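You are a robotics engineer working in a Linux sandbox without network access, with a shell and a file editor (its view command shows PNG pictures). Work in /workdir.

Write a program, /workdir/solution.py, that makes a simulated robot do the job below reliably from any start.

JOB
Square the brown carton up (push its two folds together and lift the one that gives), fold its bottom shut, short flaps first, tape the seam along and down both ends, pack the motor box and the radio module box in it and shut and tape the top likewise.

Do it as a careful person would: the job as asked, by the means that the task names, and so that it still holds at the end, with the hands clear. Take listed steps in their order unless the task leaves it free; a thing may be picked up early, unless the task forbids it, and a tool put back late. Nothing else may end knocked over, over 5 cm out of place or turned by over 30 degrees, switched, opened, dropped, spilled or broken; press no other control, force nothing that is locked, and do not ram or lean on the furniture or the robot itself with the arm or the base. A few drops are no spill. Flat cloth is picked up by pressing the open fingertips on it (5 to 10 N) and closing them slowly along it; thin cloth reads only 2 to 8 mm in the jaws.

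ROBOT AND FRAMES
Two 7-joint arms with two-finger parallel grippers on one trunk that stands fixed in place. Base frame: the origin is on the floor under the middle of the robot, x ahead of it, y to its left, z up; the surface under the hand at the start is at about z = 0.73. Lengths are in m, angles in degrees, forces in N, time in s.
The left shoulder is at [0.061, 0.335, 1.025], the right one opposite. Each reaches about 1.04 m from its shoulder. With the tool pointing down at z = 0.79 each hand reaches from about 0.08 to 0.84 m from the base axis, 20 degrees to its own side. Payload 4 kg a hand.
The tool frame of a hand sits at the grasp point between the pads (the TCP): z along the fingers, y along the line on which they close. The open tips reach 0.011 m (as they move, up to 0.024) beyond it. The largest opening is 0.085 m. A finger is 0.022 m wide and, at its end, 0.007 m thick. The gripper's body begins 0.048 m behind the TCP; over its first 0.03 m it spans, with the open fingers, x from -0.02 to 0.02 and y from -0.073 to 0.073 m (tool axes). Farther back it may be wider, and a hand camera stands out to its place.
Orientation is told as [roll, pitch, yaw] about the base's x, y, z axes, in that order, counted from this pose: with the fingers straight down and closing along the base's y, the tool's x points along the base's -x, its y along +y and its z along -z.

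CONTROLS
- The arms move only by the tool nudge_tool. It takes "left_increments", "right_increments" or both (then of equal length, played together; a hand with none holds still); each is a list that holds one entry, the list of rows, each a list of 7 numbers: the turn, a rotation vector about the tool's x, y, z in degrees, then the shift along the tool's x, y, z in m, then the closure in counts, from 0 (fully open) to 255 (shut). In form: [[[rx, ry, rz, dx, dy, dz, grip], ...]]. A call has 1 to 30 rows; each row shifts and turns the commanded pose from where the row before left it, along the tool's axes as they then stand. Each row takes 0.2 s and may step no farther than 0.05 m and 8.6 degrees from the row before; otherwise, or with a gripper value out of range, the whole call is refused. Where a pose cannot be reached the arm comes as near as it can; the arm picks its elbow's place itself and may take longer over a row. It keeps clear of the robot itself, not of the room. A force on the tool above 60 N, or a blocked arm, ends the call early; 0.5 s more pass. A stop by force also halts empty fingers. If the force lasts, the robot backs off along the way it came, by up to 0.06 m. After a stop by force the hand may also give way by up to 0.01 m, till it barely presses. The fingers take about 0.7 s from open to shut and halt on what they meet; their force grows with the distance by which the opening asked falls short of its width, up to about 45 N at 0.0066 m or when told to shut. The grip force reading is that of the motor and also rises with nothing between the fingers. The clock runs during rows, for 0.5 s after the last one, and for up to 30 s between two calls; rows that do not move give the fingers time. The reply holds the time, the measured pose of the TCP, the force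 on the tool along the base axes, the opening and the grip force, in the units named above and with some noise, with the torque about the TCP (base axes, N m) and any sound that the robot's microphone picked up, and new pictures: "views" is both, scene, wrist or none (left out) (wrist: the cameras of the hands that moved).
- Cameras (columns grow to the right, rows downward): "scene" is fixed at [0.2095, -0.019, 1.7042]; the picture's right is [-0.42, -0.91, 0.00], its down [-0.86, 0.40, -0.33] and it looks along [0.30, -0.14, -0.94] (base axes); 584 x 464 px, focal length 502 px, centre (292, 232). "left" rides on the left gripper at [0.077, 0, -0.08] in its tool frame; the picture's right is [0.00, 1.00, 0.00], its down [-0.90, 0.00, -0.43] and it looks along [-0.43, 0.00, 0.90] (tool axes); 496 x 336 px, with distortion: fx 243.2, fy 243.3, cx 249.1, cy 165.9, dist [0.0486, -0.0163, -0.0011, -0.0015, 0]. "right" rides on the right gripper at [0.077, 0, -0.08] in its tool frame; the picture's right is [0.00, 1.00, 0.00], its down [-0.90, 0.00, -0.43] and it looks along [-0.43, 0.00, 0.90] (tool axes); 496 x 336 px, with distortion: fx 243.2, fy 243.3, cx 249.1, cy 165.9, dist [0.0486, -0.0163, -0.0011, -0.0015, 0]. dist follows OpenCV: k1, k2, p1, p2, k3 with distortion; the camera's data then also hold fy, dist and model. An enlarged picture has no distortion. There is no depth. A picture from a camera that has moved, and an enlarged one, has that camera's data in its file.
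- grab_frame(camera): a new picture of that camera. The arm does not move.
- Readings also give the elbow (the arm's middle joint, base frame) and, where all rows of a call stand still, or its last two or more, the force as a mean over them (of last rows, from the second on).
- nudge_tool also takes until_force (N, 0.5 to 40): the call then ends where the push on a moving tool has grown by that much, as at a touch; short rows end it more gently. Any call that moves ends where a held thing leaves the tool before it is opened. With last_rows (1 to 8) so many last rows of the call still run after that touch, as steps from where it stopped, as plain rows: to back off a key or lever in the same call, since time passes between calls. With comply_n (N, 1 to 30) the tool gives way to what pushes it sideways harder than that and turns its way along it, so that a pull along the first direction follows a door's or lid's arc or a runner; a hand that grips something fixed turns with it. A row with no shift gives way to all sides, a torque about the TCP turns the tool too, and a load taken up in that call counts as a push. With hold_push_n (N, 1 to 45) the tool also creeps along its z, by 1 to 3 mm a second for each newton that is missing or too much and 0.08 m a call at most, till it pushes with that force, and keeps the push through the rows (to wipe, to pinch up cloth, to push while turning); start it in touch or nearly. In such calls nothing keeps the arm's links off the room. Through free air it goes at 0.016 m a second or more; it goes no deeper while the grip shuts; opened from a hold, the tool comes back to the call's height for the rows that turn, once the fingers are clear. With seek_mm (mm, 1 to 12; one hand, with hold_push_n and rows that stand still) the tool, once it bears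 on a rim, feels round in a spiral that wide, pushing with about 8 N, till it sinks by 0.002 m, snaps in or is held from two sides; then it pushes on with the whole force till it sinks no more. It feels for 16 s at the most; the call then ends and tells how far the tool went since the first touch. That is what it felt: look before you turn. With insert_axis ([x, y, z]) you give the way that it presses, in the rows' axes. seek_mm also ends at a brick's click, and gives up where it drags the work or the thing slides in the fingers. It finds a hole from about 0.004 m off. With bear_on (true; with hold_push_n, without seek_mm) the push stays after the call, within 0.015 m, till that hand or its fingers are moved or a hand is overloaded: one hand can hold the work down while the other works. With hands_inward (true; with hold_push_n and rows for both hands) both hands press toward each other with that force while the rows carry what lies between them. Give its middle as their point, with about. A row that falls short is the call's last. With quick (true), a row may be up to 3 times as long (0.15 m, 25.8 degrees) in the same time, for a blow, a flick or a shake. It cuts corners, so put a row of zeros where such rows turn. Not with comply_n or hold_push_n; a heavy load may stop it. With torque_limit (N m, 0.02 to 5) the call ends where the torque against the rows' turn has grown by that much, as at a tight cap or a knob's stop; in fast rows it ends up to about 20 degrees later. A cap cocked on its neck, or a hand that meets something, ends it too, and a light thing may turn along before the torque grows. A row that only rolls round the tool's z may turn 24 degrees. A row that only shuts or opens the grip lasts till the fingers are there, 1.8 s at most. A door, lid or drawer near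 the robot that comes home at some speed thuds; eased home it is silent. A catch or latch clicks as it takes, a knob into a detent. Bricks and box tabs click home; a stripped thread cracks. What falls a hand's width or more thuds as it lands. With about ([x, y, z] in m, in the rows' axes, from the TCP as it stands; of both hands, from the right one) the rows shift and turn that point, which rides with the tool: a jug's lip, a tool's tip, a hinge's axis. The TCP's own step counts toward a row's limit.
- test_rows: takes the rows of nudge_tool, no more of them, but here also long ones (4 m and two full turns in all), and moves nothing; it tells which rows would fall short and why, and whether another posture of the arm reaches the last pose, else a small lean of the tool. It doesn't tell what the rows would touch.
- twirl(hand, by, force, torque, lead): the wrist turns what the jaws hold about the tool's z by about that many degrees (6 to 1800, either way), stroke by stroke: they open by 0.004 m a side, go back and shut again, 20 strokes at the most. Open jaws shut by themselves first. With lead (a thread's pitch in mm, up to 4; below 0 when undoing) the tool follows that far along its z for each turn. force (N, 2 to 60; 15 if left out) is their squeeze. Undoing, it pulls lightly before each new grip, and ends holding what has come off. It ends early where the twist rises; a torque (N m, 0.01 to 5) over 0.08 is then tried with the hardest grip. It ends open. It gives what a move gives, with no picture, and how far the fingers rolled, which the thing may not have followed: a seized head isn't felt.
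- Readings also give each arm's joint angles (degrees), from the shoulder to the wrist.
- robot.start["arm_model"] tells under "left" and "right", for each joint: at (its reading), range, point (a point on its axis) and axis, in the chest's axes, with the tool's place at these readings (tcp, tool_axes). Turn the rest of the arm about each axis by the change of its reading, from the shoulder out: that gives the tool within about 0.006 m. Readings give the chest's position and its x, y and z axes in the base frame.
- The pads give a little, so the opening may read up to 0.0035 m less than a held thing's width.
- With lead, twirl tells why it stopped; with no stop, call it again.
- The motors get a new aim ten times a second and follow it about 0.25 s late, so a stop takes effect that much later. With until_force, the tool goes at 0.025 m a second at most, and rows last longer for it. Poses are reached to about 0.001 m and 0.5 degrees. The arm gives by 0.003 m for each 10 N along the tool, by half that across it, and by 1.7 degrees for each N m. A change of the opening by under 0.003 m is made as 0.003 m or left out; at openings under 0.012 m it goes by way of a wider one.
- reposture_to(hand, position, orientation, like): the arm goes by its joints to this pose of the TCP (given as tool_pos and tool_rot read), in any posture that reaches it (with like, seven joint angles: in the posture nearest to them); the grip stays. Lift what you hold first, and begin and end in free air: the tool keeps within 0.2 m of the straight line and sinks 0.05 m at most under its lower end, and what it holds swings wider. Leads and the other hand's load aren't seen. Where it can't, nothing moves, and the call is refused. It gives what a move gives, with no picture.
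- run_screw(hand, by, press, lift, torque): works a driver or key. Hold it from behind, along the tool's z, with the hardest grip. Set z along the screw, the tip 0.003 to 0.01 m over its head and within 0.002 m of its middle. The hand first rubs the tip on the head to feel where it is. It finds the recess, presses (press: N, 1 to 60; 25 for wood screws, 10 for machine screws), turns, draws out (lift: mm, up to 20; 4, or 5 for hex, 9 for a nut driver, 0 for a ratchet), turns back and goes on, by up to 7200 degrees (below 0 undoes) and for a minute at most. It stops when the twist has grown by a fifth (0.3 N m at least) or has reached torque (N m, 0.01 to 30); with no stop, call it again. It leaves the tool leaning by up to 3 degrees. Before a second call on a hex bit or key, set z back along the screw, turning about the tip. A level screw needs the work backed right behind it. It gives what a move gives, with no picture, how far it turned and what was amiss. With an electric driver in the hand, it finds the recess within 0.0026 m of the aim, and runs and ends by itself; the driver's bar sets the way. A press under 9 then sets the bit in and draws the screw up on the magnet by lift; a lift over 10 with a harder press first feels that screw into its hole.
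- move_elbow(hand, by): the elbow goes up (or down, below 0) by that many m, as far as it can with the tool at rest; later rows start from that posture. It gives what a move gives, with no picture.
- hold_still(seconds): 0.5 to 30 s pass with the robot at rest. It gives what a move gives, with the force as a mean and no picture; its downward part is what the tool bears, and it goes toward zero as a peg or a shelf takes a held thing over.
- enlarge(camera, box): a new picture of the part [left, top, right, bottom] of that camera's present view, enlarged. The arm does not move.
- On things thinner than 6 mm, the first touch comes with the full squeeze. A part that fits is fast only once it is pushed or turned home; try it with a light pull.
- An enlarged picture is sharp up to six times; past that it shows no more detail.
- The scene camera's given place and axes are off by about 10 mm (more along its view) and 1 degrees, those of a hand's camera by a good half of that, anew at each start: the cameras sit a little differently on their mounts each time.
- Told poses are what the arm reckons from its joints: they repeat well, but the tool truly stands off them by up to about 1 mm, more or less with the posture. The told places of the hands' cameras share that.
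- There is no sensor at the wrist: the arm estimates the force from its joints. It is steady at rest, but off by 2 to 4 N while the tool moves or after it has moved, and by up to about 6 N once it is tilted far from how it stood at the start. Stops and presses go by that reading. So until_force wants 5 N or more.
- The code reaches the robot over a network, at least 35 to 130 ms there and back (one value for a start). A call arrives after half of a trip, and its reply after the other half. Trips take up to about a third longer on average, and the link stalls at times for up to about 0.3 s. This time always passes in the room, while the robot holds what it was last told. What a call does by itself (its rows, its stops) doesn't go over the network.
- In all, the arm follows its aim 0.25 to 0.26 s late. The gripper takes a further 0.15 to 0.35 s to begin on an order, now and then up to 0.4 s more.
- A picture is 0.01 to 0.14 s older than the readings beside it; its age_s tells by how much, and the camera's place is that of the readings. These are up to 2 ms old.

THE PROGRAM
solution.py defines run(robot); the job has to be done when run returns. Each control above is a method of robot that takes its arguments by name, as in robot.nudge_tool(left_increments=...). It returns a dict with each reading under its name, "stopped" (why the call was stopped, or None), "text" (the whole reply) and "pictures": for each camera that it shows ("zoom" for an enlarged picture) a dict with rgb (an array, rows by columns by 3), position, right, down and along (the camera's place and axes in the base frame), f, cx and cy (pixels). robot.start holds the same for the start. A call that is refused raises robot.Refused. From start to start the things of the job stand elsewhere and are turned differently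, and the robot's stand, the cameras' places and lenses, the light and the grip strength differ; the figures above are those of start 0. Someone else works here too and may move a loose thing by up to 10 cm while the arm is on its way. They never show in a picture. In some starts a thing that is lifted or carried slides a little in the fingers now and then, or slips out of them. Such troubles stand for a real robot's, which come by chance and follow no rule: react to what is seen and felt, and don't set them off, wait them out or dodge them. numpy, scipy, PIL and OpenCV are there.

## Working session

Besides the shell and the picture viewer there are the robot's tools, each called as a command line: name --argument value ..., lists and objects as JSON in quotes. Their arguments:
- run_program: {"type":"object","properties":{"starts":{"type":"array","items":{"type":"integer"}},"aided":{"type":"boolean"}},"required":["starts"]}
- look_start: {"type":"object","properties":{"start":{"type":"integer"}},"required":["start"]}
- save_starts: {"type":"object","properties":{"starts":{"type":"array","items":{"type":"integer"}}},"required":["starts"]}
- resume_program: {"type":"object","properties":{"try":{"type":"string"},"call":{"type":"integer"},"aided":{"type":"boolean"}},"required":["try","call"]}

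Start 0 reads:
time_s: 0.0
left_tool_pos: [0.4473, 0.1052, 1.0444]
left_tool_rot: [0.0, 0.0, 0.0]
left_ft_force: [0.0, 0.0, 0.0]
left_moment: [0.0, 0.0, 0.0]
left_grip_width: 0.0851
left_grasp_force: 0.0
left_joint angles: [8.4, 22.8, -32.3, 81.9, 12.1, 78.8, 139.0]
left_elbow: [0.2189, 0.313, 1.4139]
right_tool_pos: [0.4592, -0.2908, 1.0319]
right_tool_rot: [0.0, 0.0, 0.0]
right_ft_force: [0.0, 0.0, 0.0]
right_moment: [0.0, 0.0, 0.0]
right_grip_width: 0.0851
right_grasp_force: 0.1
right_joint angles: [-43.4, 38.3, -85.7, 91.6, 38.3, 86.0, 135.7]
right_elbow: [0.238, -0.514, 1.359]
chest position: [-0.0, -0.0001, 1.0248]
chest axes: [[1.0, 0.0004, 0.0], [-0.0004, 1.0, 0.0], [0.0, 0.0, 1.0]]
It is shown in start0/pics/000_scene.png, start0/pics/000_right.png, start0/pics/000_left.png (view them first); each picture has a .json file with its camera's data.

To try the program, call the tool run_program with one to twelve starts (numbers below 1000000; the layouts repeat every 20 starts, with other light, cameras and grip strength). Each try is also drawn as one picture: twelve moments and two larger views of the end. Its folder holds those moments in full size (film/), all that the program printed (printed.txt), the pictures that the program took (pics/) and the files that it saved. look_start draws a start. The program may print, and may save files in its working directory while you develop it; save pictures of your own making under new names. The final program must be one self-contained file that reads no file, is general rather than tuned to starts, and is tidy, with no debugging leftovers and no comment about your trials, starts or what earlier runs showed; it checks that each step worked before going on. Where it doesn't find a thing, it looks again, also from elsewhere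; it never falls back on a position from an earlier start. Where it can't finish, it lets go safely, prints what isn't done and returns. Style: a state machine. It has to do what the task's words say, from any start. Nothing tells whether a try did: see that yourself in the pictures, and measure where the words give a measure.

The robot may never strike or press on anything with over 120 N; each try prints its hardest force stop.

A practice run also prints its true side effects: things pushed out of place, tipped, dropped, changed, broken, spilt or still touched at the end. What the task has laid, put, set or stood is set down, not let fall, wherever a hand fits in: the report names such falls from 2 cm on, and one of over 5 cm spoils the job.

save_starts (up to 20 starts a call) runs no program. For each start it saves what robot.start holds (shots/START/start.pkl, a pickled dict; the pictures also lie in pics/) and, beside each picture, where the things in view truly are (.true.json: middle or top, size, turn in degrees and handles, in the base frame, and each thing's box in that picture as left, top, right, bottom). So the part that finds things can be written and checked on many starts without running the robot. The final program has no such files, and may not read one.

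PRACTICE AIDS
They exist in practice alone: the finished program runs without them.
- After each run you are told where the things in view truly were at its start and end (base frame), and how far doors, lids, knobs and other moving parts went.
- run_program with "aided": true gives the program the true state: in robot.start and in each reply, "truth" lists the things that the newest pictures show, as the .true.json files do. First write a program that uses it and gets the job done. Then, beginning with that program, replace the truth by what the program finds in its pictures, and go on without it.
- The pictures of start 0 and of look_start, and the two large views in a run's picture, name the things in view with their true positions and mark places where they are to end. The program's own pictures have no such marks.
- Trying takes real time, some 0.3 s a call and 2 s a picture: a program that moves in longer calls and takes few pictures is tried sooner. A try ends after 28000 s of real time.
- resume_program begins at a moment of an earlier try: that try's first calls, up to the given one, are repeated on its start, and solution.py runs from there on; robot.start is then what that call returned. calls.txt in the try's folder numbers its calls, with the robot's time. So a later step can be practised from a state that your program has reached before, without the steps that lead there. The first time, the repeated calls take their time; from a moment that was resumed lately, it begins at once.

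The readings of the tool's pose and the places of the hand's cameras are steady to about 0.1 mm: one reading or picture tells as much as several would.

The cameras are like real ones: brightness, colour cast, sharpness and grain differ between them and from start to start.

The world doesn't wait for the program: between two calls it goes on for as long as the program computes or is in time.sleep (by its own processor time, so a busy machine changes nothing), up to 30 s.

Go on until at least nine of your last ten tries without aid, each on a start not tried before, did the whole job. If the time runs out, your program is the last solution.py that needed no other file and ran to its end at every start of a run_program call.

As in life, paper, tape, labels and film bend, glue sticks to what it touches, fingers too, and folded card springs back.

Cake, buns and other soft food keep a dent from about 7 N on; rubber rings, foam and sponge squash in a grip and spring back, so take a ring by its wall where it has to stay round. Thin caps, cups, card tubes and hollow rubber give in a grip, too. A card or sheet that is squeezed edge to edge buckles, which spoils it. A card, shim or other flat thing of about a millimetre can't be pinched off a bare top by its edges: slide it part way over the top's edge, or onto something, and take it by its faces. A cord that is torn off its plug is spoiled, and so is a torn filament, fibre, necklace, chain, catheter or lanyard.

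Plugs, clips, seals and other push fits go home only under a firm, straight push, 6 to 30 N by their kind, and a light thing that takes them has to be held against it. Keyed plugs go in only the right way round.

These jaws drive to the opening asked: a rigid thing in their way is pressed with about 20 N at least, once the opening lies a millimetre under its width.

```bash
cd /workdir; ls -laR . | head -50; nproc; free -g; python3 -c "import numpy, scipy, cv2, PIL; print(numpy.__version__, scipy.__version__, cv2.__version__, PIL.__version__)"; python3 --version
```

```text
.:
total 16
drwxr-xr-x  4 agent agent 4096 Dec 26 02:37 .
drwxr-xr-x 22 root  root  4096 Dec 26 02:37 ..
drwxr-xr-x  2 agent agent 4096 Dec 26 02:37 pics
drwxr-xr-x  3 agent agent 4096 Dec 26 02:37 start0

./pics:
total 8
drwxr-xr-x 2 agent agent 4096 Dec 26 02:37 .
drwxr-xr-x 4 agent agent 4096 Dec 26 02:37 ..

./start0:
total 12
drwxr-xr-x 3 agent agent 4096 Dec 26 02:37 .
drwxr-xr-x 4 agent agent 4096 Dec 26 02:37 ..
drwxr-xr-x 2 agent agent 4096 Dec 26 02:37 pics

./start0/pics:
total 908
drwxr-xr-x 2 agent agent   4096 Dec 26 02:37 .
drwxr-xr-x 3 agent agent   4096 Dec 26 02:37 ..
-rw-r--r-- 1 agent agent    275 Jan  1  1970 000_left.json
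-rw-r--r-- 1 agent agent 238101 Jan  1  1970 000_left.png
-rw-r--r-- 1 agent agent    275 Jan  1  1970 000_right.json
-rw-r--r-- 1 agent agent 246929 Jan  1  1970 000_right.png
-rw-r--r-- 1 agent agent    199 Jan  1  1970 000_scene.json
-rw-r--r-- 1 agent agent 414851 Jan  1  1970 000_scene.png
2
               total        used        free      shared  buff/cache   available
Mem:               3           0           3           0           0           3
Swap:              0           0           0
2.3.5 1.16.1 4.12.0 12.3.0
Python 3.13.15
```

View /workdir/start0/pics/000_scene.png

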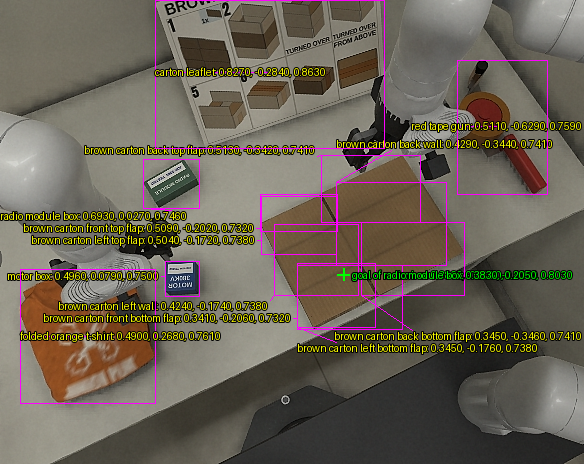

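View /workdir/start0/pics/000_left.png

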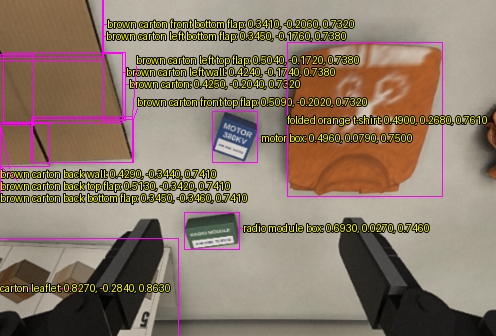

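View /workdir/start0/pics/000_right.png

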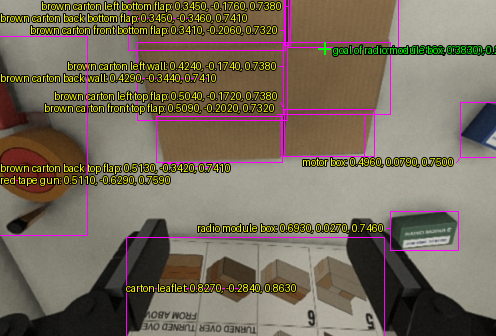

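save_starts --starts '[0,1,2,3,4,5,6,7,8,9,10,11,12,13,14,15,16,17,18,19]'

```text
shots/0: start.pkl, pics/000_scene.true.json, pics/000_right.true.json, pics/000_left.true.json
shots/1: start.pkl, pics/000_scene.true.json, pics/000_right.true.json, pics/000_left.true.json
shots/2: start.pkl, pics/000_scene.true.json, pics/000_right.true.json, pics/000_left.true.json
shots/3: start.pkl, pics/000_scene.true.json, pics/000_right.true.json, pics/000_left.true.json
shots/4: start.pkl, pics/000_scene.true.json, pics/000_right.true.json, pics/000_left.true.json
shots/5: start.pkl, pics/000_scene.true.json, pics/000_right.true.json, pics/000_left.true.json
shots/6: start.pkl, pics/000_scene.true.json, pics/000_right.true.json, pics/000_left.true.json
shots/7: start.pkl, pics/000_scene.true.json, pics/000_right.true.json, pics/000_left.true.json
shots/8: start.pkl, pics/000_scene.true.json, pics/000_right.true.json, pics/000_left.true.json
shots/9: start.pkl, pics/000_scene.true.json, pics/000_right.true.json, pics/000_left.true.json
shots/10: start.pkl, pics/000_scene.true.json, pics/000_right.true.json, pics/000_left.true.json
shots/11: start.pkl, pics/000_scene.true.json, pics/000_right.true.json, pics/000_left.true.json
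shots/12: start.pkl, pics/000_scene.true.json, pics/000_right.true.json, pics/000_left.true.json
shots/13: start.pkl, pics/000_scene.true.json, pics/000_right.true.json, pics/000_left.true.json
shots/14: start.pkl, pics/000_scene.true.json, pics/000_right.true.json, pics/000_left.true.json
shots/15: start.pkl, pics/000_scene.true.json, pics/000_right.true.json, pics/000_left.true.json
shots/16: start.pkl, pics/000_scene.true.json, pics/000_right.true.json, pics/000_left.true.json
shots/17: start.pkl, pics/000_scene.true.json, pics/000_right.true.json, pics/000_left.true.json
shots/18: start.pkl, pics/000_scene.true.json, pics/000_right.true.json, pics/000_left.true.json
shots/19: start.pkl, pics/000_scene.true.json, pics/000_right.true.json, pics/000_left.true.json
```

```bash
cd /workdir; cat start0/pics/*.json; ls -R shots | head -30
```

```text
{"position": [0.3703, 0.105, 1.1242], "right": [0.0002, 1.0, -0.0007], "down": [0.9021, 0.0001, 0.4315], "along": [0.4315, -0.0007, -0.9021], "f": 243.2, "cx": 249.1, "cy": 165.9, "fy": 243.3, "dist": [0.0486, -0.0163, -0.0011, -0.0015, 0], "model": "radial", "age_s": 0.041}{"position": [0.383, -0.2912, 1.1122], "right": [0.0001, 1.0, 0.0002], "down": [0.9015, -0.0002, 0.4328], "along": [0.4328, 0.0001, -0.9015], "f": 243.2, "cx": 249.1, "cy": 165.9, "fy": 243.3, "dist": [0.0486, -0.0163, -0.0011, -0.0015, 0], "model": "radial", "age_s": 0.036}{"position": [0.2095, -0.019, 1.7042], "right": [-0.4196, -0.9077, 0.0], "down": [-0.8556, 0.3955, -0.3341], "along": [0.3033, -0.1402, -0.9425], "f": 501.9, "cx": 292.0, "cy": 232.0, "age_s": 0.031}shots:
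0
1
10
11
12
13
14
15
16
17
18
19
2
3
4
5
6
7
8
9

shots/0:
pics
start.pkl

shots/0/pics:
000_left.json
000_left.png
000_left.true.json
```

```bash
cd /workdir; cat shots/0/pics/000_scene.true.json; echo; python3 -c "
import pickle
s=pickle.load(open('shots/0/start.pkl','rb'))
for k,v in s.items():
    if k=='pictures':
        for c,p in v.items(): print(c,{a:(b if a!='rgb' else b.shape) for a,b in p.items()})
    else: print(k,':',v)
"
```

```text
{"time_s": 0.0, "things": [{"name": "brown carton", "centre": [0.425, -0.204, 0.732], "size": [0.2, 0.096, 0.004], "yaw": -88.0, "tilt": 0, "foot_top_z": [0.73, 0.733]}, {"name": "motor box", "centre": [0.496, 0.079, 0.75], "size": [0.056, 0.056, 0.04], "yaw": 68.0, "tilt": 0, "foot_top_z": [0.73, 0.77], "box": [165, 261, 199, 296]}, {"name": "brown carton inside", "top": [0.383, -0.205, 0.803], "size": [0.188, 0.128], "yaw": -88.0}, {"name": "radio module box", "centre": [0.693, 0.027, 0.746], "size": [0.095, 0.052, 0.032], "yaw": 99.0, "tilt": 0, "foot_top_z": [0.73, 0.762], "box": [143, 159, 199, 208]}, {"name": "brown carton back wall", "centre": [0.429, -0.344, 0.741], "moves": "turns", "axis": [-1.0, -0.03, 0.0], "pivot": [0.432, -0.444, 0.739], "now": 178.0, "shut_open": [90.0, 0.0], "box": [336, 182, 446, 265]}, {"name": "brown carton back top flap", "centre": [0.513, -0.342, 0.741], "handles": [[0.54, -0.341, 0.741]], "moves": "turns", "axis": [-0.03, 1.0, 0.0], "pivot": [0.477, -0.343, 0.741], "now": 0.0, "shut_open": [90.0, 0.0], "box": [321, 155, 420, 222]}, {"name": "brown carton front top flap", "centre": [0.509, -0.202, 0.732], "handles": [[0.536, -0.201, 0.732]], "moves": "turns", "axis": [0.03, -1.0, 0.0], "pivot": [0.473, -0.203, 0.732], "now": 0.0, "shut_open": [90.0, 0.0], "box": [260, 194, 337, 231]}, {"name":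 "brown carton back bottom flap", "centre": [0.345, -0.346, 0.741], "handles": [[0.319, -0.379, 0.741]], "moves": "turns", "axis": [0.03, -1.0, 0.0], "pivot": [0.381, -0.345, 0.741], "now": 0.0, "shut_open": [90.0, 0.0], "box": [361, 222, 464, 295]}, {"name": "brown carton left wall", "centre": [0.424, -0.174, 0.738], "moves": "turns", "axis": [-1.0, -0.03, 0.0], "pivot": [0.426, -0.244, 0.739], "now": 2.0, "shut_open": [90.0, 0.0], "box": [274, 224, 358, 295]}, {"name": "brown carton left top flap", "centre": [0.504, -0.172, 0.738], "handles": [[0.532, -0.171, 0.738]], "moves": "turns", "axis": [-0.03, 1.0, -0.03], "pivot": [0.469, -0.173, 0.738], "now": 0.0, "shut_open": [90.0, 0.0], "box": [261, 196, 336, 254]}, {"name": "folded orange t-shirt", "centre": [0.49, 0.268, 0.761], "size": [0.215, 0.244, 0.021], "yaw": -89.0, "tilt": 0, "foot_top_z": [0.749, 0.773], "box": [20, 269, 155, 403]}, {"name": "brown carton front bottom flap", "centre": [0.341, -0.206, 0.732], "handles": [[0.313, -0.175, 0.732]], "moves": "turns", "axis": [-0.03, 1.0, 0.0], "pivot": [0.377, -0.205, 0.732], "now": 0.0, "shut_open": [90.0, 0.0], "box": [297, 265, 402, 329]}, {"name": "brown carton left bottom flap", "centre": [0.345, -0.176, 0.738], "handles": [[0.318, -0.199, 0.739]], "moves": "turns", "axis": [0.03, -1.0, 0.03], "pivot": [0.38, -0.175, 0.738], "now": 0.0, "shut_open": [90.0, 0.0], "box": [297, 263, 375, 327]}, {"name": "carton leaflet", "centre": [0.827, -0.284, 0.863], "size": [0.42, 0.193, 0.265], "yaw": -94.0, "tilt": 0, "foot_top_z": [0.73, 0.995], "box": [155, 0, 384, 148]}, {"name": "red tape gun", "centre": [0.511, -0.629, 0.759], "size": [0.307, 0.125, 0.058], "yaw": 0.0, "tilt": 0, "foot_top_z": [0.73, 0.788], "handles": [[0.417, -0.646, 0.759]], "box": [457, 60, 547, 194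]}]}
stopped : None
text : time_s: 0.0
left_tool_pos: [0.4473, 0.1052, 1.0444]
left_tool_rot: [0.0, 0.0, 0.0]
left_ft_force: [0.0, 0.0, 0.0]
left_moment: [0.0, 0.0, 0.0]
left_grip_width: 0.0851
left_grasp_force: 0.0
left_joint angles: [8.4, 22.8, -32.3, 81.9, 12.1, 78.8, 139.0]
left_elbow: [0.2189, 0.313, 1.4139]
right_tool_pos: [0.4592, -0.2908, 1.0319]
right_tool_rot: [0.0, 0.0, 0.0]
right_ft_force: [0.0, 0.0, 0.0]
right_moment: [0.0, 0.0, 0.0]
right_grip_width: 0.0851
right_grasp_force: 0.1
right_joint angles: [-43.4, 38.3, -85.7, 91.6, 38.3, 86.0, 135.7]
right_elbow: [0.238, -0.514, 1.359]
chest position: [-0.0, -0.0001, 1.0248]
chest axes: [[1.0, 0.0004, 0.0], [-0.0004, 1.0, 0.0], [0.0, 0.0, 1.0]]
time_s : 0.0
left_tool_pos : [0.4473, 0.1052, 1.0444]
left_tool_rot : [0.0, 0.0, 0.0]
left_ft_force : [0.0, 0.0, 0.0]
left_moment : [0.0, 0.0, 0.0]
left_grip_width : 0.0851
left_grasp_force : 0.0
left_joint angles : [8.4, 22.8, -32.3, 81.9, 12.1, 78.8, 139.0]
left_elbow : [0.2189, 0.313, 1.4139]
right_tool_pos : [0.4592, -0.2908, 1.0319]
right_tool_rot : [0.0, 0.0, 0.0]
right_ft_force : [0.0, 0.0, 0.0]
right_moment : [0.0, 0.0, 0.0]
right_grip_width : 0.0851
right_grasp_force : 0.1
right_joint angles : [-43.4, 38.3, -85.7, 91.6, 38.3, 86.0, 135.7]
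right_elbow : [0.238, -0.514, 1.359]
chest position : [-0.0, -0.0001, 1.0248]
chest axes : [[1.0, 0.0004, 0.0], [-0.0004, 1.0, 0.0], [0.0, 0.0, 1.0]]
scene {'position': array([ 0.2095, -0.019 ,  1.7042]), 'right': array([-0.4196, -0.9077,  0.    ]), 'down': array([-0.8556,  0.3955, -0.3341]), 'along': array([ 0.3033, -0.1402, -0.9425]), 'f': 501.9, 'cx': 292.0, 'cy': 232.0, 'age_s': 0.031, 'rgb': (464, 584, 3)}
right {'position': array([ 0.383 , -0.2912,  1.1122]), 'right': array([1.e-04, 1.e+00, 2.e-04]), 'down': array([ 9.015e-01, -2.000e-04,  4.328e-01]), 'along': array([ 4.328e-01,  1.000e-04, -9.015e-01]), 'f': 243.2, 'cx': 249.1, 'cy': 165.9, 'fy': 243.3, 'dist': array([ 0.0486, -0.0163, -0.0011, -0.0015,  0.    ]), 'model': 'radial', 'age_s': 0.036, 'rgb': (336, 496, 3)}
left {'position': array([0.3703, 0.105 , 1.1242]), 'right': array([ 2.e-04,  1.e+00, -7.e-04]), 'down': array([9.021e-01, 1.000e-04, 4.315e-01]), 'along': array([ 4.315e-01, -7.000e-04, -9.021e-01]), 'f': 243.2, 'cx': 249.1, 'cy': 165.9, 'fy': 243.3, 'dist': array([ 0.0486, -0.0163, -0.0011, -0.0015,  0.    ]), 'model': 'radial', 'age_s': 0.041, 'rgb': (336, 496, 3)}
arm_model : {'left': {'at': [8.41, 22.8, -32.29, 81.93, 12.14, 78.76, 138.98], 'range': [[-175.0, 175.0], [-126.0, 126.0], [-175.0, 175.0], [2.0, 145.0], [-175.0, 175.0], [-117.0, 117.0], [-175.0, 175.0]], 'point': [[0.06, 0.33, -0.1284], [0.0608, 0.3353, 0.0], [0.1424, 0.3297, 0.1939], [0.2191, 0.3129, 0.3892], [0.3694, 0.1738, 0.3499], [0.4477, 0.1054, 0.3292], [0.4475, 0.1052, 0.1618]], 'axis': [[0.0, 0.0, -1.0], [0.1463, 0.9892, 0.0], [0.3834, -0.0567, 0.9219], [0.6108, 0.7642, -0.207], [0.7397, -0.6441, -0.1949], [0.6565, 0.7543, -0.0007], [-0.0005, -0.0005, -1.0]], 'slides': [False, False, False, False, False, False, False], 'tcp':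 [0.4474, 0.1052, 0.0197], 'tool_axes': [[-1.0, 0.0003, 0.0005], [0.0003, 1.0, -0.0005], [-0.0005, -0.0005, -1.0]]}, 'right': {'at': [-43.43, 38.26, -85.74, 91.64, 38.27, 86.03, 135.75], 'range': [[-175.0, 175.0], [-126.0, 126.0], [-175.0, 175.0], [2.0, 145.0], [-175.0, 175.0], [-117.0, 117.0], [-175.0, 175.0]], 'point': [[0.06, -0.33, -0.1284], [0.0563, -0.3339, 0.0], [0.1465, -0.4281, 0.1652], [0.2378, -0.5139, 0.3343], [0.3835, -0.365, 0.324], [0.4591, -0.2912, 0.3167], [0.4591, -0.291, 0.1493]], 'axis': [[0.0, 0.0, 1.0], [0.6875, 0.7262, 0.0], [-0.4497, 0.4257, -0.7852], [-0.5176, 0.5923, 0.6175], [-0.7147, -0.696, 0.0685], [-0.6977, 0.7164, -0.0005], [-0.0009, -0.0002, 1.0]], 'slides': [False, False, False, False, False, False, False], 'tcp': [0.4592, -0.291, 0.0072], 'tool_axes': [[-1.0, 0.0002, -0.0009], [0.0002, 1.0, 0.0002], [0.0009, 0.0002, -1.0]]}}
```

```bash
cd /workdir; mkdir -p view; python3 -c "
from PIL import Image
import numpy as np
for k in range(2):
    W=Image.new('RGB',(584*3,464*3))
    for i in range(9):
        s=k*9+i
        W.paste(Image.open(f'shots/{s}/pics/000_scene.png'),((i%3)*584,(i//3)*464))
    W.save(f'view/all{k}.png')
"
```

```text
(no output)
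```

View /workdir/view/all0.png

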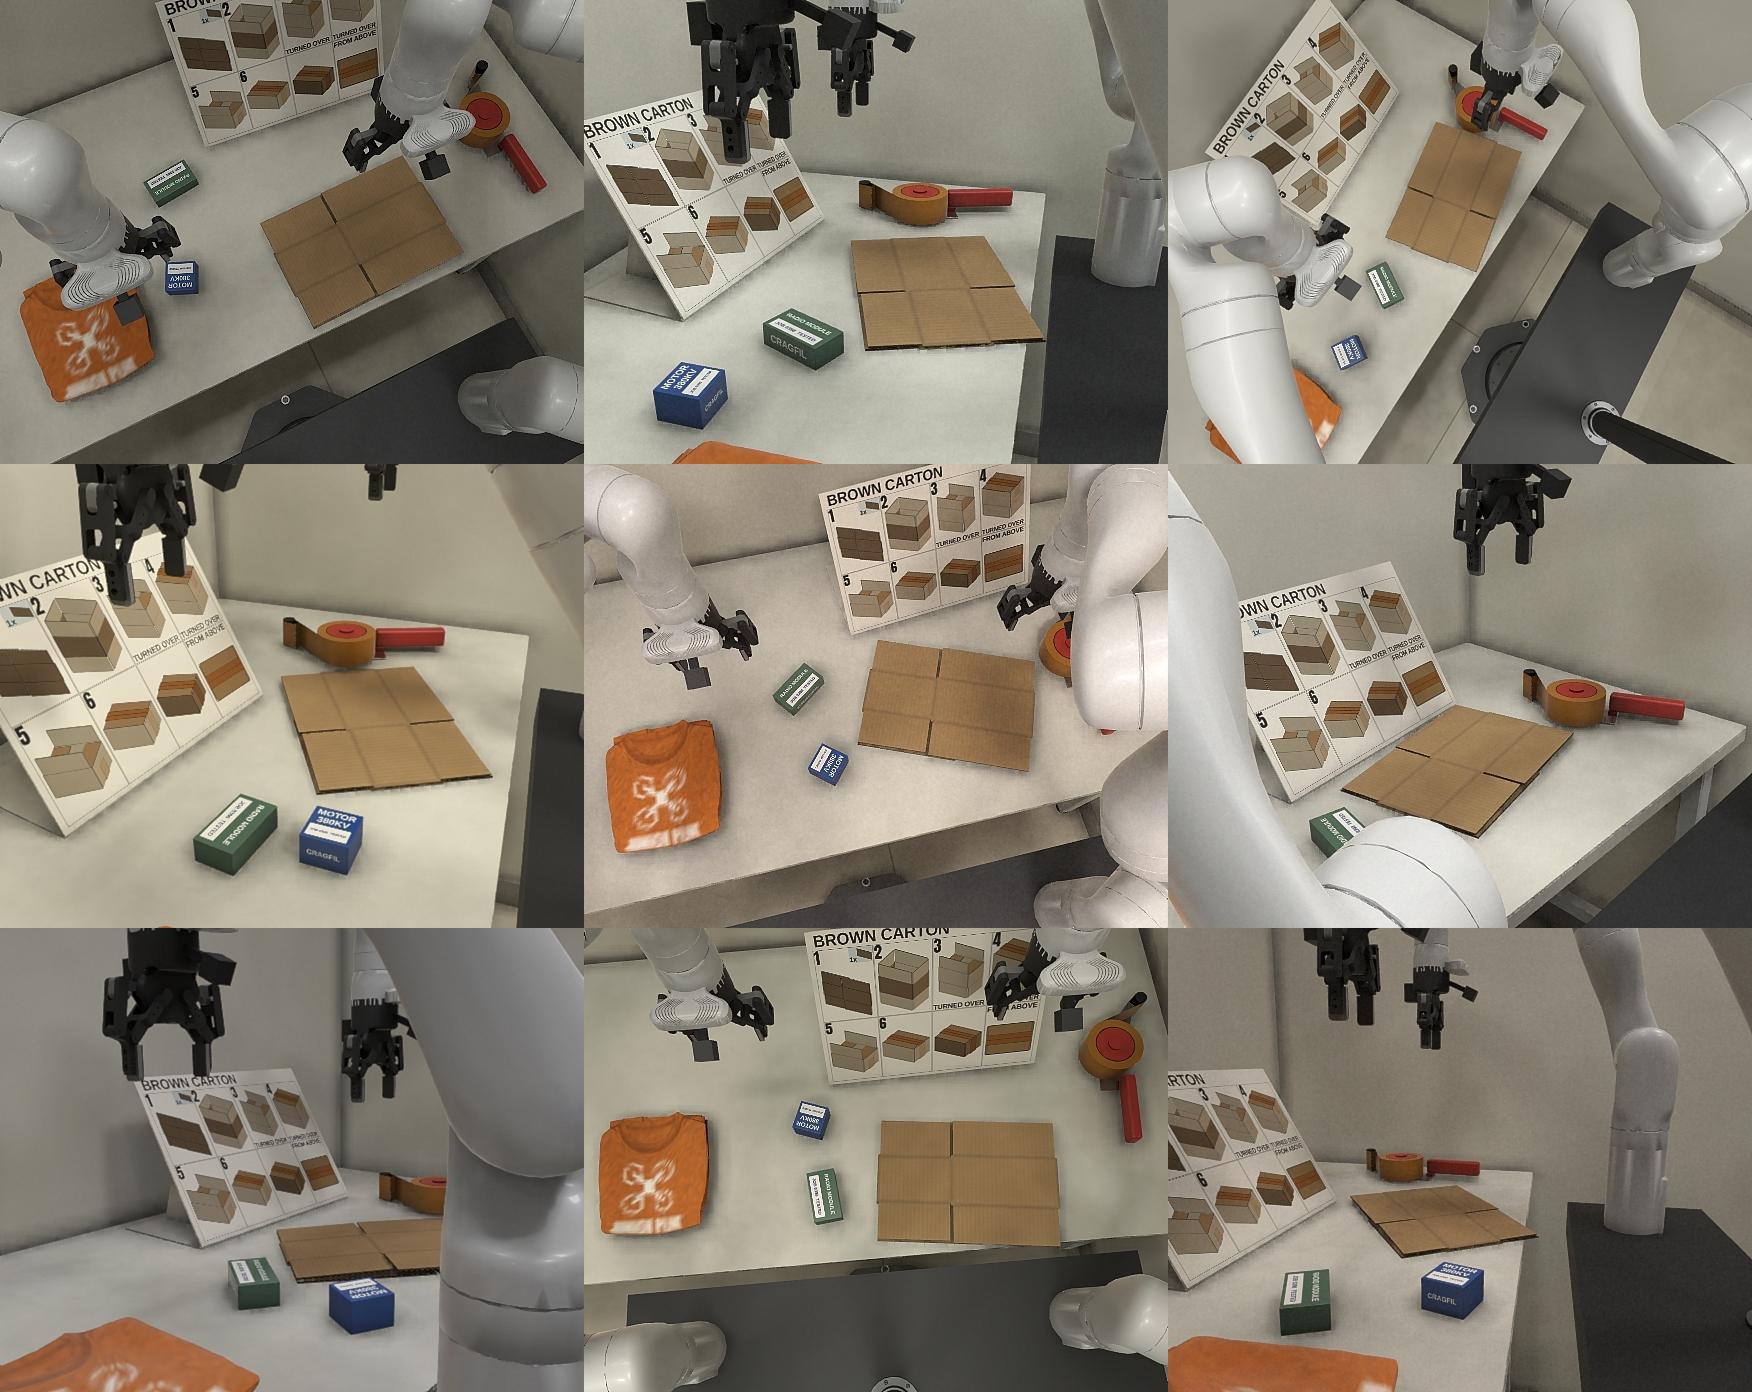

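```bash
cd /workdir; python3 -c "
import json
for s in range(20):
    T={}
    for c in ['scene','left','right']:
        for t in json.load(open(f'shots/{s}/pics/000_{c}.true.json'))['things']: T[t['name']]=t
    print('--',s)
    for n,t in T.items():
        if 'flap' in n or 'wall' in n or 'inside' in n: continue
        print('   ',n,t.get('centre'),t.get('size'),t.get('yaw'),t.get('handles',''))
"
```

```text
-- 0
    brown carton [0.425, -0.204, 0.732] [0.2, 0.096, 0.004] -88.0 
    motor box [0.496, 0.079, 0.75] [0.056, 0.056, 0.04] 68.0 
    radio module box [0.693, 0.027, 0.746] [0.095, 0.052, 0.032] 99.0 
    folded orange t-shirt [0.49, 0.268, 0.761] [0.215, 0.244, 0.021] -89.0 
    carton leaflet [0.827, -0.284, 0.863] [0.42, 0.193, 0.265] -94.0 
    red tape gun [0.511, -0.629, 0.759] [0.307, 0.125, 0.058] 0.0 [[0.417, -0.646, 0.759]]
-- 1
    brown carton [0.312, -0.16, 0.732] [0.2, 0.096, 0.004] -69.0 
    motor box [0.538, 0.138, 0.75] [0.056, 0.056, 0.04] -90.0 
    radio module box [0.466, -0.011, 0.746] [0.095, 0.052, 0.032] 156.0 
    carton leaflet [0.718, -0.246, 0.863] [0.42, 0.193, 0.265] -97.0 
    red tape gun [0.393, -0.533, 0.759] [0.307, 0.125, 0.058] 20.0 [[0.311, -0.581, 0.759]]
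    folded orange t-shirt [0.393, 0.322, 0.74] [0.215, 0.244, 0.021] -91.0 
-- 2
    brown carton [0.482, -0.204, 0.732] [0.2, 0.096, 0.004] -78.0 
    motor box [0.486, 0.175, 0.75] [0.056, 0.056, 0.04] 149.0 
    radio module box [0.508, 0.011, 0.746] [0.095, 0.052, 0.032] 150.0 
    red tape gun [0.538, -0.5, 0.759] [0.307, 0.125, 0.058] 3.0 [[0.445, -0.522, 0.759]]
    folded orange t-shirt [0.54, 0.368, 0.761] [0.215, 0.244, 0.021] -89.0 
-- 3
    brown carton [0.364, -0.21, 0.732] [0.2, 0.096, 0.004] -60.0 
    motor box [0.369, 0.031, 0.75] [0.056, 0.056, 0.04] 178.0 
    radio module box [0.475, 0.052, 0.746] [0.095, 0.052, 0.032] 82.0 
    red tape gun [0.479, -0.52, 0.759] [0.307, 0.125, 0.058] 22.0 [[0.398, -0.57, 0.759]]
    carton leaflet [0.723, -0.108, 0.863] [0.42, 0.193, 0.265] -100.0 
    folded orange t-shirt [0.393, 0.322, 0.74] [0.215, 0.244, 0.021] -91.0 
-- 4
    brown carton [0.507, -0.187, 0.732] [0.2, 0.096, 0.004] -113.0 
    motor box [0.402, 0.011, 0.75] [0.056, 0.056, 0.04] 140.0 
    radio module box [0.572, 0.041, 0.746] [0.095, 0.052, 0.032] -52.0 
    red tape gun [0.493, -0.527, 0.759] [0.307, 0.125, 0.058] -4.0 [[0.399, -0.538, 0.759]]
    folded orange t-shirt [0.443, 0.322, 0.74] [0.215, 0.244, 0.021] -91.0 
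    carton leaflet [0.794, -0.288, 0.863] [0.42, 0.193, 0.265] -84.0 
-- 5
    brown carton [0.5, -0.119, 0.732] [0.2, 0.096, 0.004] -77.0 
    motor box [0.599, 0.222, 0.75] [0.056, 0.056, 0.04] 98.0 
    radio module box [0.47, 0.084, 0.746] [0.095, 0.052, 0.032] -9.0 
    folded orange t-shirt [0.443, 0.422, 0.74] [0.215, 0.244, 0.021] -91.0 
    carton leaflet [0.745, -0.115, 0.863] [0.42, 0.193, 0.265] -80.0 
    red tape gun [0.461, -0.476, 0.759] [0.307, 0.125, 0.058] 23.0 [[0.382, -0.529, 0.759]]
-- 6
    brown carton [0.479, -0.089, 0.732] [0.2, 0.096, 0.004] -132.0 
    motor box [0.322, 0.106, 0.75] [0.056, 0.056, 0.04] 63.0 
    radio module box [0.477, 0.125, 0.746] [0.095, 0.052, 0.032] 143.0 
    carton leaflet [0.766, -0.161, 0.863] [0.42, 0.193, 0.265] -88.0 
    red tape gun [0.462, -0.431, 0.759] [0.307, 0.125, 0.058] 30.0 [[0.389, -0.492, 0.759]]
    folded orange t-shirt [0.393, 0.422, 0.74] [0.215, 0.244, 0.021] -91.0 
-- 7
    brown carton [0.328, -0.105, 0.732] [0.2, 0.096, 0.004] -97.0 
    motor box [0.464, 0.113, 0.75] [0.056, 0.056, 0.04] 70.0 
    radio module box [0.311, 0.097, 0.746] [0.095, 0.052, 0.032] -174.0 
    carton leaflet [0.645, -0.132, 0.863] [0.42, 0.193, 0.265] -89.0 
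    folded orange t-shirt [0.393, 0.422, 0.74] [0.215, 0.244, 0.021] -91.0 
    red tape gun [0.518, -0.494, 0.759] [0.307, 0.125, 0.058] -7.0 [[0.423, -0.501, 0.759]]
-- 8
    brown carton [0.369, -0.286, 0.732] [0.2, 0.096, 0.004] -56.0 
    motor box [0.313, -0.011, 0.75] [0.056, 0.056, 0.04] 163.0 
    radio module box [0.475, 0.04, 0.746] [0.095, 0.052, 0.032] 114.0 
    red tape gun [0.519, -0.647, 0.759] [0.307, 0.125, 0.058] -4.0 [[0.424, -0.658, 0.759]]
    carton leaflet [0.729, -0.195, 0.863] [0.42, 0.193, 0.265] -93.0 
-- 9
    brown carton [0.475, 0.038, 0.732] [0.2, 0.096, 0.004] -99.0 
    motor box [0.573, 0.195, 0.75] [0.056, 0.056, 0.04] -92.0 
    radio module box [0.464, 0.263, 0.746] [0.095, 0.052, 0.032] -168.0 
    folded orange t-shirt [0.543, 0.472, 0.74] [0.215, 0.244, 0.021] -91.0 
-- 10
    brown carton [0.633, -0.095, 0.732] [0.2, 0.096, 0.004] -99.0 
    motor box [0.379, -0.077, 0.75] [0.056, 0.056, 0.04] 176.0 
    radio module box [0.586, 0.094, 0.746] [0.095, 0.052, 0.032] -52.0 
    folded orange t-shirt [0.493, 0.322, 0.74] [0.215, 0.244, 0.021] -91.0 
    red tape gun [0.596, -0.58, 0.759] [0.307, 0.125, 0.058] 27.0 [[0.521, -0.638, 0.759]]
    carton leaflet [0.867, -0.202, 0.863] [0.42, 0.193, 0.265] -91.0 
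-- 11
    brown carton [0.541, -0.207, 0.732] [0.2, 0.096, 0.004] -121.0 
    motor box [0.458, 0.008, 0.75] [0.056, 0.056, 0.04] 136.0 
    radio module box [0.446, 0.127, 0.746] [0.095, 0.052, 0.032] 0.0 
    red tape gun [0.493, -0.563, 0.759] [0.307, 0.125, 0.058] -16.0 [[0.398, -0.554, 0.759]]
    folded orange t-shirt [0.49, 0.318, 0.761] [0.215, 0.244, 0.021] -89.0 
    carton leaflet [0.825, -0.299, 0.863] [0.42, 0.193, 0.265] -94.0 
-- 12
    brown carton [0.489, -0.116, 0.732] [0.2, 0.096, 0.004] 15.0 
    motor box [0.571, 0.103, 0.75] [0.056, 0.056, 0.04] -5.0 
    radio module box [0.498, 0.212, 0.746] [0.095, 0.052, 0.032] 140.0 
    folded orange t-shirt [0.493, 0.422, 0.74] [0.215, 0.244, 0.021] -91.0 
    red tape gun [0.529, -0.369, 0.759] [0.307, 0.125, 0.058] 16.0 [[0.444, -0.411, 0.759]]
-- 13
    brown carton [0.483, -0.02, 0.732] [0.2, 0.096, 0.004] 7.0 
    motor box [0.35, 0.134, 0.75] [0.056, 0.056, 0.04] -154.0 
    radio module box [0.458, 0.15, 0.746] [0.095, 0.052, 0.032] -137.0 
    folded orange t-shirt [0.49, 0.368, 0.761] [0.215, 0.244, 0.021] -89.0 
    red tape gun [0.486, -0.428, 0.759] [0.307, 0.125, 0.058] 21.0 [[0.405, -0.478, 0.759]]
    carton leaflet [0.825, -0.133, 0.863] [0.42, 0.193, 0.265] -101.0 
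-- 14
    brown carton [0.406, -0.027, 0.732] [0.2, 0.096, 0.004] -89.0 
    motor box [0.323, 0.128, 0.75] [0.056, 0.056, 0.04] 152.0 
    radio module box [0.432, 0.225, 0.746] [0.095, 0.052, 0.032] 63.0 
    folded orange t-shirt [0.443, 0.472, 0.74] [0.215, 0.244, 0.021] -91.0 
    carton leaflet [0.738, 0.061, 0.863] [0.42, 0.193, 0.265] -79.0 
-- 15
    brown carton [0.598, -0.104, 0.732] [0.2, 0.096, 0.004] -112.0 
    motor box [0.477, 0.133, 0.75] [0.056, 0.056, 0.04] -107.0 
    radio module box [0.422, -0.074, 0.746] [0.095, 0.052, 0.032] -8.0 
    folded orange t-shirt [0.543, 0.322, 0.74] [0.215, 0.244, 0.021] -91.0 
-- 16
    brown carton [0.416, -0.008, 0.732] [0.2, 0.096, 0.004] -79.0 
    motor box [0.421, 0.269, 0.75] [0.056, 0.056, 0.04] 26.0 
    radio module box [0.568, 0.176, 0.746] [0.095, 0.052, 0.032] -102.0 
    folded orange t-shirt [0.44, 0.468, 0.761] [0.215, 0.244, 0.021] -89.0 
    carton leaflet [0.792, -0.021, 0.863] [0.42, 0.193, 0.265] -87.0 
    red tape gun [0.532, -0.338, 0.759] [0.307, 0.125, 0.058] 6.0 [[0.441, -0.365, 0.759]]
-- 17
    brown carton [0.472, -0.1, 0.732] [0.2, 0.096, 0.004] -104.0 
    motor box [0.602, 0.108, 0.75] [0.056, 0.056, 0.04] 134.0 
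    radio module box [0.651, -0.065, 0.746] [0.095, 0.052, 0.032] 104.0 
    red tape gun [0.583, -0.444, 0.759] [0.307, 0.125, 0.058] 10.0 [[0.494, -0.478, 0.759]]
    folded orange t-shirt [0.493, 0.372, 0.74] [0.215, 0.244, 0.021] -91.0 
-- 18
    brown carton [0.36, -0.321, 0.732] [0.2, 0.096, 0.004] -69.0 
    motor box [0.429, -0.096, 0.75] [0.056, 0.056, 0.04] 27.0 
    radio module box [0.55, 0.052, 0.746] [0.095, 0.052, 0.032] 142.0 
    red tape gun [0.56, -0.624, 0.759] [0.307, 0.125, 0.058] 15.0 [[0.474, -0.665, 0.759]]
    folded orange t-shirt [0.39, 0.268, 0.761] [0.215, 0.244, 0.021] -89.0 
-- 19
    brown carton [0.49, -0.163, 0.732] [0.2, 0.096, 0.004] -91.0 
    motor box [0.572, 0.093, 0.75] [0.056, 0.056, 0.04] -132.0 
    radio module box [0.394, 0.05, 0.746] [0.095, 0.052, 0.032] 6.0 
    red tape gun [0.518, -0.477, 0.759] [0.307, 0.125, 0.058] 10.0 [[0.429, -0.511, 0.759]]
    folded orange t-shirt [0.493, 0.372, 0.74] [0.215, 0.244, 0.021] -91.0 
    carton leaflet [0.834, -0.264, 0.863] [0.42, 0.193, 0.265] -92.0 
```

```bash
cd /workdir; cat > solution.py <<'EOF'
import numpy as np
def run(robot):
    for cam,box in [("scene",[230,0,490,170]),("scene",[230,0,360,90]),("scene",[350,0,480,90]),("scene",[230,80,360,170]),("scene",[350,70,480,160]),("scene",[470,50,584,230]),("scene",[280,180,500,330])]:
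        r=robot.enlarge(camera=cam,box=box)
        print(r['text'])
        print({k:(v if k!='rgb' else v.shape) for k,v in r['pictures']['zoom'].items()})
    print(robot.start['truth'])
    print([m for m in dir(robot)])
EOF
```

```text
(no output)
```

run_program --starts '[7]' --aided true

```text
start 7: the program ran to its end; ended at 0 s after 7 calls; force stops 0; side effects: none; picture: runs/002_start7/film.png
truly, at the start (base frame, m): brown carton middle [0.328, -0.105, 0.732], turned -97.0 degrees; motor box middle [0.464, 0.113, 0.75], turned 70.0 degrees; brown carton inside top [0.286, -0.1, 0.803], turned -97.0 degrees; radio module box middle [0.311, 0.097, 0.746], turned -174.0 degrees; carton leaflet middle [0.645, -0.132, 0.863], turned -89.0 degrees; brown carton back top flap middle [0.395, -0.254, 0.741], turned to 0.0 degrees (shut 90.0, open 0.0); brown carton front top flap middle [0.411, -0.115, 0.732], turned to 0.0 degrees (shut 90.0, open 0.0); brown carton back wall middle [0.311, -0.244, 0.741], turned to 178.0 degrees (shut 90.0, open 0.0); brown carton left top flap middle [0.411, -0.085, 0.738], turned to 0.0 degrees (shut 90.0, open 0.0); folded orange t-shirt middle [0.39, 0.418, 0.761], turned -89.0 degrees; folded orange t-shirt middle [0.393, 0.422, 0.74], turned -91.0 degrees; brown carton left wall middle [0.332, -0.075, 0.738], turned to 2.0 degrees (shut 90.0, open 0.0); red tape gun middle [0.518, -0.494, 0.759], turned -7.0 degrees; brown carton back bottom flap middle [0.228, -0.234, 0.741], turned to 0.0 degrees (shut 90.0, open 0.0); brown carton front bottom flap middle [0.245, -0.095, 0.732], turned to 0.0 degrees (shut 90.0, open 0.0); brown carton left bottom flap middle [0.252, -0.066, 0.738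], turned to 0.0 degrees (shut 90.0, open 0.0)
truly, at the end (base frame, m): brown carton middle [0.328, -0.105, 0.732], turned -97.0 degrees; motor box middle [0.464, 0.113, 0.75], turned 70.0 degrees; brown carton inside top [0.286, -0.1, 0.803], turned -97.0 degrees; radio module box middle [0.311, 0.097, 0.746], turned -174.0 degrees; carton leaflet middle [0.645, -0.132, 0.863], turned -89.0 degrees; brown carton back top flap middle [0.395, -0.254, 0.741], turned to 0.0 degrees (shut 90.0, open 0.0); brown carton front top flap middle [0.411, -0.115, 0.732], turned to 0.0 degrees (shut 90.0, open 0.0); brown carton back wall middle [0.311, -0.244, 0.741], turned to 178.0 degrees (shut 90.0, open 0.0); brown carton left top flap middle [0.411, -0.085, 0.738], turned to 0.0 degrees (shut 90.0, open 0.0); folded orange t-shirt middle [0.39, 0.418, 0.761], turned -89.0 degrees; folded orange t-shirt middle [0.393, 0.422, 0.74], turned -91.0 degrees; brown carton left wall middle [0.332, -0.075, 0.738], turned to 2.0 degrees (shut 90.0, open 0.0); red tape gun middle [0.518, -0.494, 0.759], turned -7.0 degrees; brown carton back bottom flap middle [0.228, -0.234, 0.741], turned to 0.0 degrees (shut 90.0, open 0.0); brown carton front bottom flap middle [0.245, -0.095, 0.732], turned to 0.0 degrees (shut 90.0, open 0.0); brown carton left bottom flap middle [0.252, -0.066, 0.738], turned to 0.0 degrees (shut 90.0, open 0.0)
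truly, parts that move: brown carton back top flap turns from 90 (shut) to 0 (open) degrees: 0 at the start, 0 to 0 on the way, 0 at the end; brown carton front top flap turns from 90 (shut) to 0 (open) degrees: 0 at the start, 0 to 0 on the way, 0 at the end; brown carton back wall turns from 90 (shut) to 0 (open) degrees: 178 at the start, 178 to 178 on the way, 178 at the end; brown carton left top flap turns from 90 (shut) to 0 (open) degrees: 0 at the start, 0 to 0 on the way, 0 at the end; brown carton left wall turns from 90 (shut) to 0 (open) degrees: 2 at the start, 2 to 2 on the way, 2 at the end; brown carton back bottom flap turns from 90 (shut) to 0 (open) degrees: 0 at the start, 0 to 0 on the way, 0 at the end; brown carton front bottom flap turns from 90 (shut) to 0 (open) degrees: 0 at the start, 0 to 0 on the way, 0 at the end; brown carton left bottom flap turns from 90 (shut) to 0 (open) degrees: 0 at the start, 0 to 0 on the way, 0 at the end
 'shut_open': [90.0, 0.0]}, {'name': 'brown carton front top flap', 'centre': [0.411, -0.115, 0.732], 'handles': [[0.438, -0.118, 0.732]], 'moves': 'turns', 'axis': [-0.12, -0.99, 0.0], 'pivot': [0.376, -0.111, 0.732], 'now': 0.0, 'shut_open': [90.0, 0.0]}, {'name': 'brown carton back wall', 'centre': [0.311, -0.244, 0.741], 'moves': 'turns', 'axis': [-0.99, 0.12, 0.0], 'pivot': [0.299, -0.343, 0.739], 'now': 178.0, 'shut_open': [90.0, 0.0]}, {'name': 'brown carton left top flap', 'centre': [0.411, -0.085, 0.738], 'handles': [[0.438, -0.088, 0.738]], 'moves': 'turns', 'axis': [0.12, 0.99, -0.03], 'pivot': [0.376, -0.081, 0.738], 'now': 0.0, 'shut_open': [90.0, 0.0]}, {'name': 'folded orange t-shirt', 'centre': [0.39, 0.418, 0.761], 'size': [0.215, 0.244, 0.021], 'yaw': -89.0, 'tilt': 0, 'foot_top_z': [0.749, 0.773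]}, {'name': 'folded orange t-shirt', 'centre': [0.393, 0.422, 0.74], 'size': [0.215, 0.244, 0.021], 'yaw': -91.0, 'tilt': 0, 'foot_top_z': [0.728, 0.752]}, {'name': 'brown carton left wall', 'centre': [0.332, -0.075, 0.738], 'moves': 'turns', 'axis': [-0.99, 0.12, 0.0], 'pivot': [0.323, -0.145, 0.739], 'now': 2.0, 'shut_open': [90.0, 0.0]}, {'name': 'red tape gun', 'centre': [0.518, -0.494, 0.759], 'size': [0.307, 0.125, 0.058], 'yaw': -7.0, 'tilt': 0, 'foot_top_z': [0.73, 0.788], 'handles': [[0.423, -0.501, 0.759]]}, {'name': 'brown carton back bottom flap', 'centre': [0.228, -0.234, 0.741], 'handles': [[0.197, -0.263, 0.741]], 'moves': 'turns', 'axis': [-0.12, -0.99, 0.0], 'pivot': [0.264, -0.238, 0.741], 'now': 0.0, 'shut_open': [90.0, 0.0]}, {'name': 'brown carton front bottom flap', 'centre': [0.245, -0.095, 0.732], 'handles': [[0.222, -0.06, 0.732]], 'moves': 'turns', 'axis': [0.12, 0.99, 0.0], 'pivot': [0.28, -0.099, 0.732], 'now': 0.0, 'shut_open': [90.0, 0.0]}, {'name': 'brown carton left bottom flap', 'centre': [0.252, -0.066, 0.738], 'handles': [[0.223, -0.085, 0.739]], 'moves': 'turns', 'axis': [-0.12, -0.99, 0.03], 'pivot': [0.288, -0.07, 0.738], 'now': 0.0, 'shut_open': [90.0, 0.0]}]
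['Refused', '__class__', '__delattr__', '__dict__', '__dir__', '__doc__', '__eq__', '__firstlineno__', '__format__', '__ge__', '__getattr__', '__getattribute__', '__getstate__', '__gt__', '__hash__', '__init__', '__init_subclass__', '__le__', '__lt__', '__module__', '__ne__', '__new__', '__reduce__', '__reduce_ex__', '__repr__', '__setattr__', '__sizeof__', '__static_attributes__', '__str__', '__subclasshook__', '__weakref__', '_answer', '_n', 'start']
```

```bash
cd /workdir; ls -R runs | head -60; head -c 1500 runs/002_start7/printed.txt; cat runs/002_start7/calls.txt
```

```text
runs:
002_start7

runs/002_start7:
calls.txt
film
film.png
pics
printed.txt
solution.py

runs/002_start7/film:
00_0s.png
01_0s.png
02_0s.png
03_0s.png
04_0s.png
05_0s.png
06_0s.png
07_0s.png
08_0s.png
09_0s.png
10_0s.png
11_0s.png

runs/002_start7/pics:
000_left.json
000_left.png
000_right.json
000_right.png
000_scene.json
000_scene.png
001_zoom.json
001_zoom.png
002_zoom.json
002_zoom.png
003_zoom.json
003_zoom.png
004_zoom.json
004_zoom.png
005_zoom.json
005_zoom.png
006_zoom.json
006_zoom.png
007_zoom.json
007_zoom.png
2.25 times; it has an f, cx and cy of its own
{'position': array([ 0.1108, -0.0045,  1.6829]), 'right': array([-0.0603, -0.9982,  0.    ]), 'down': array([-0.9652,  0.0583, -0.255 ]), 'along': array([ 0.2545, -0.0154, -0.9669]), 'f': 1131.5, 'cx': 139.3, 'cy': 521.1, 'age_s': 0.097, 'rgb': (464, 584, 3)}
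4.49 times; it has an f, cx and cy of its own
{'position': array([ 0.1108, -0.0045,  1.6829]), 'right': array([-0.0603, -0.9982,  0.    ]), 'down': array([-0.9652,  0.0583, -0.255 ]), 'along': array([ 0.2545, -0.0154, -0.9669]), 'f': 2263.1, 'cx': 278.5, 'cy': 1042.2, 'age_s': 0.08, 'rgb': (464, 584, 3)}
4.49 times; it has an f, cx and cy of its own
{'position': array([ 0.1108, -0.0045,  1.6829]), 'right': array([-0.0603, -0.9982,  0.    ]), 'down': array([-0.9652,  0.0583, -0.255 ]), 'along': array([ 0.2545, -0.0154, -0.9669]), 'f': 2263.1, 'cx': -260.6, 'cy': 1042.2, 'age_s': 0.064, 'rgb': (464, 584, 3)}
4.49 times; it has an f, cx and cy of its own
{'position': array([ 0.1108, -0.0045,  1.6829]), 'right': array([-0.0603, -0.9982,  0.    ]), 'down': array([-0.9652,  0.0583, -0.255 ]), 'along': array([ 0.2545, -0.0154, -0.9669]), 'f': 2263.1, 'cx': 278.5, 'cy': 712.7, 'age_s': 0.047, 'rgb': (464, 584, 3)}
4.49 times; it has an f, cx and cy of its own
{'position': array([ 0.1108, -0.0045,  1.6829]), 'right': array([-0.0603, -0.9982,  0.    ]), 'down': array([-0.9652,  0.0583, -0.255 ]), 'along': array([ 0.2545, -0.0154, -0.9669]), 'f': 2263.1, 'cx': -260.6, 'cy': 757.6, 'age_1 0.0 s enlarge
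2 0.1 s enlarge
3 0.1 s enlarge
4 0.2 s enlarge
5 0.2 s enlarge
6 0.3 s enlarge
7 0.3 s enlarge
```

```bash
cd /workdir; cat > mont.py <<'EOF'
import sys
from PIL import Image, ImageDraw
def mont(files,out,cols=3,scale=1.0):
    ims=[Image.open(f).convert('RGB') for f in files]
    w=max(i.width for i in ims); h=max(i.height for i in ims)
    w=int(w*scale);h=int(h*scale)
    rows=(len(ims)+cols-1)//cols
    W=Image.new('RGB',(w*cols,h*rows))
    for k,i in enumerate(ims):
        i=i.resize((int(i.width*scale),int(i.height*scale)),Image.LANCZOS)
        ImageDraw.Draw(i).text((3,3),files[k].split('/')[-1],fill=(255,255,0))
        W.paste(i,((k%cols)*w,(k//cols)*h))
    W.save(out)
if __name__=='__main__':
    mont(sys.argv[4:],sys.argv[1],int(sys.argv[2]),float(sys.argv[3]))
EOF
python3 mont.py view/m.png 3 1 runs/002_start7/pics/00[2-7]_zoom.png
```

```text
(no output)
```

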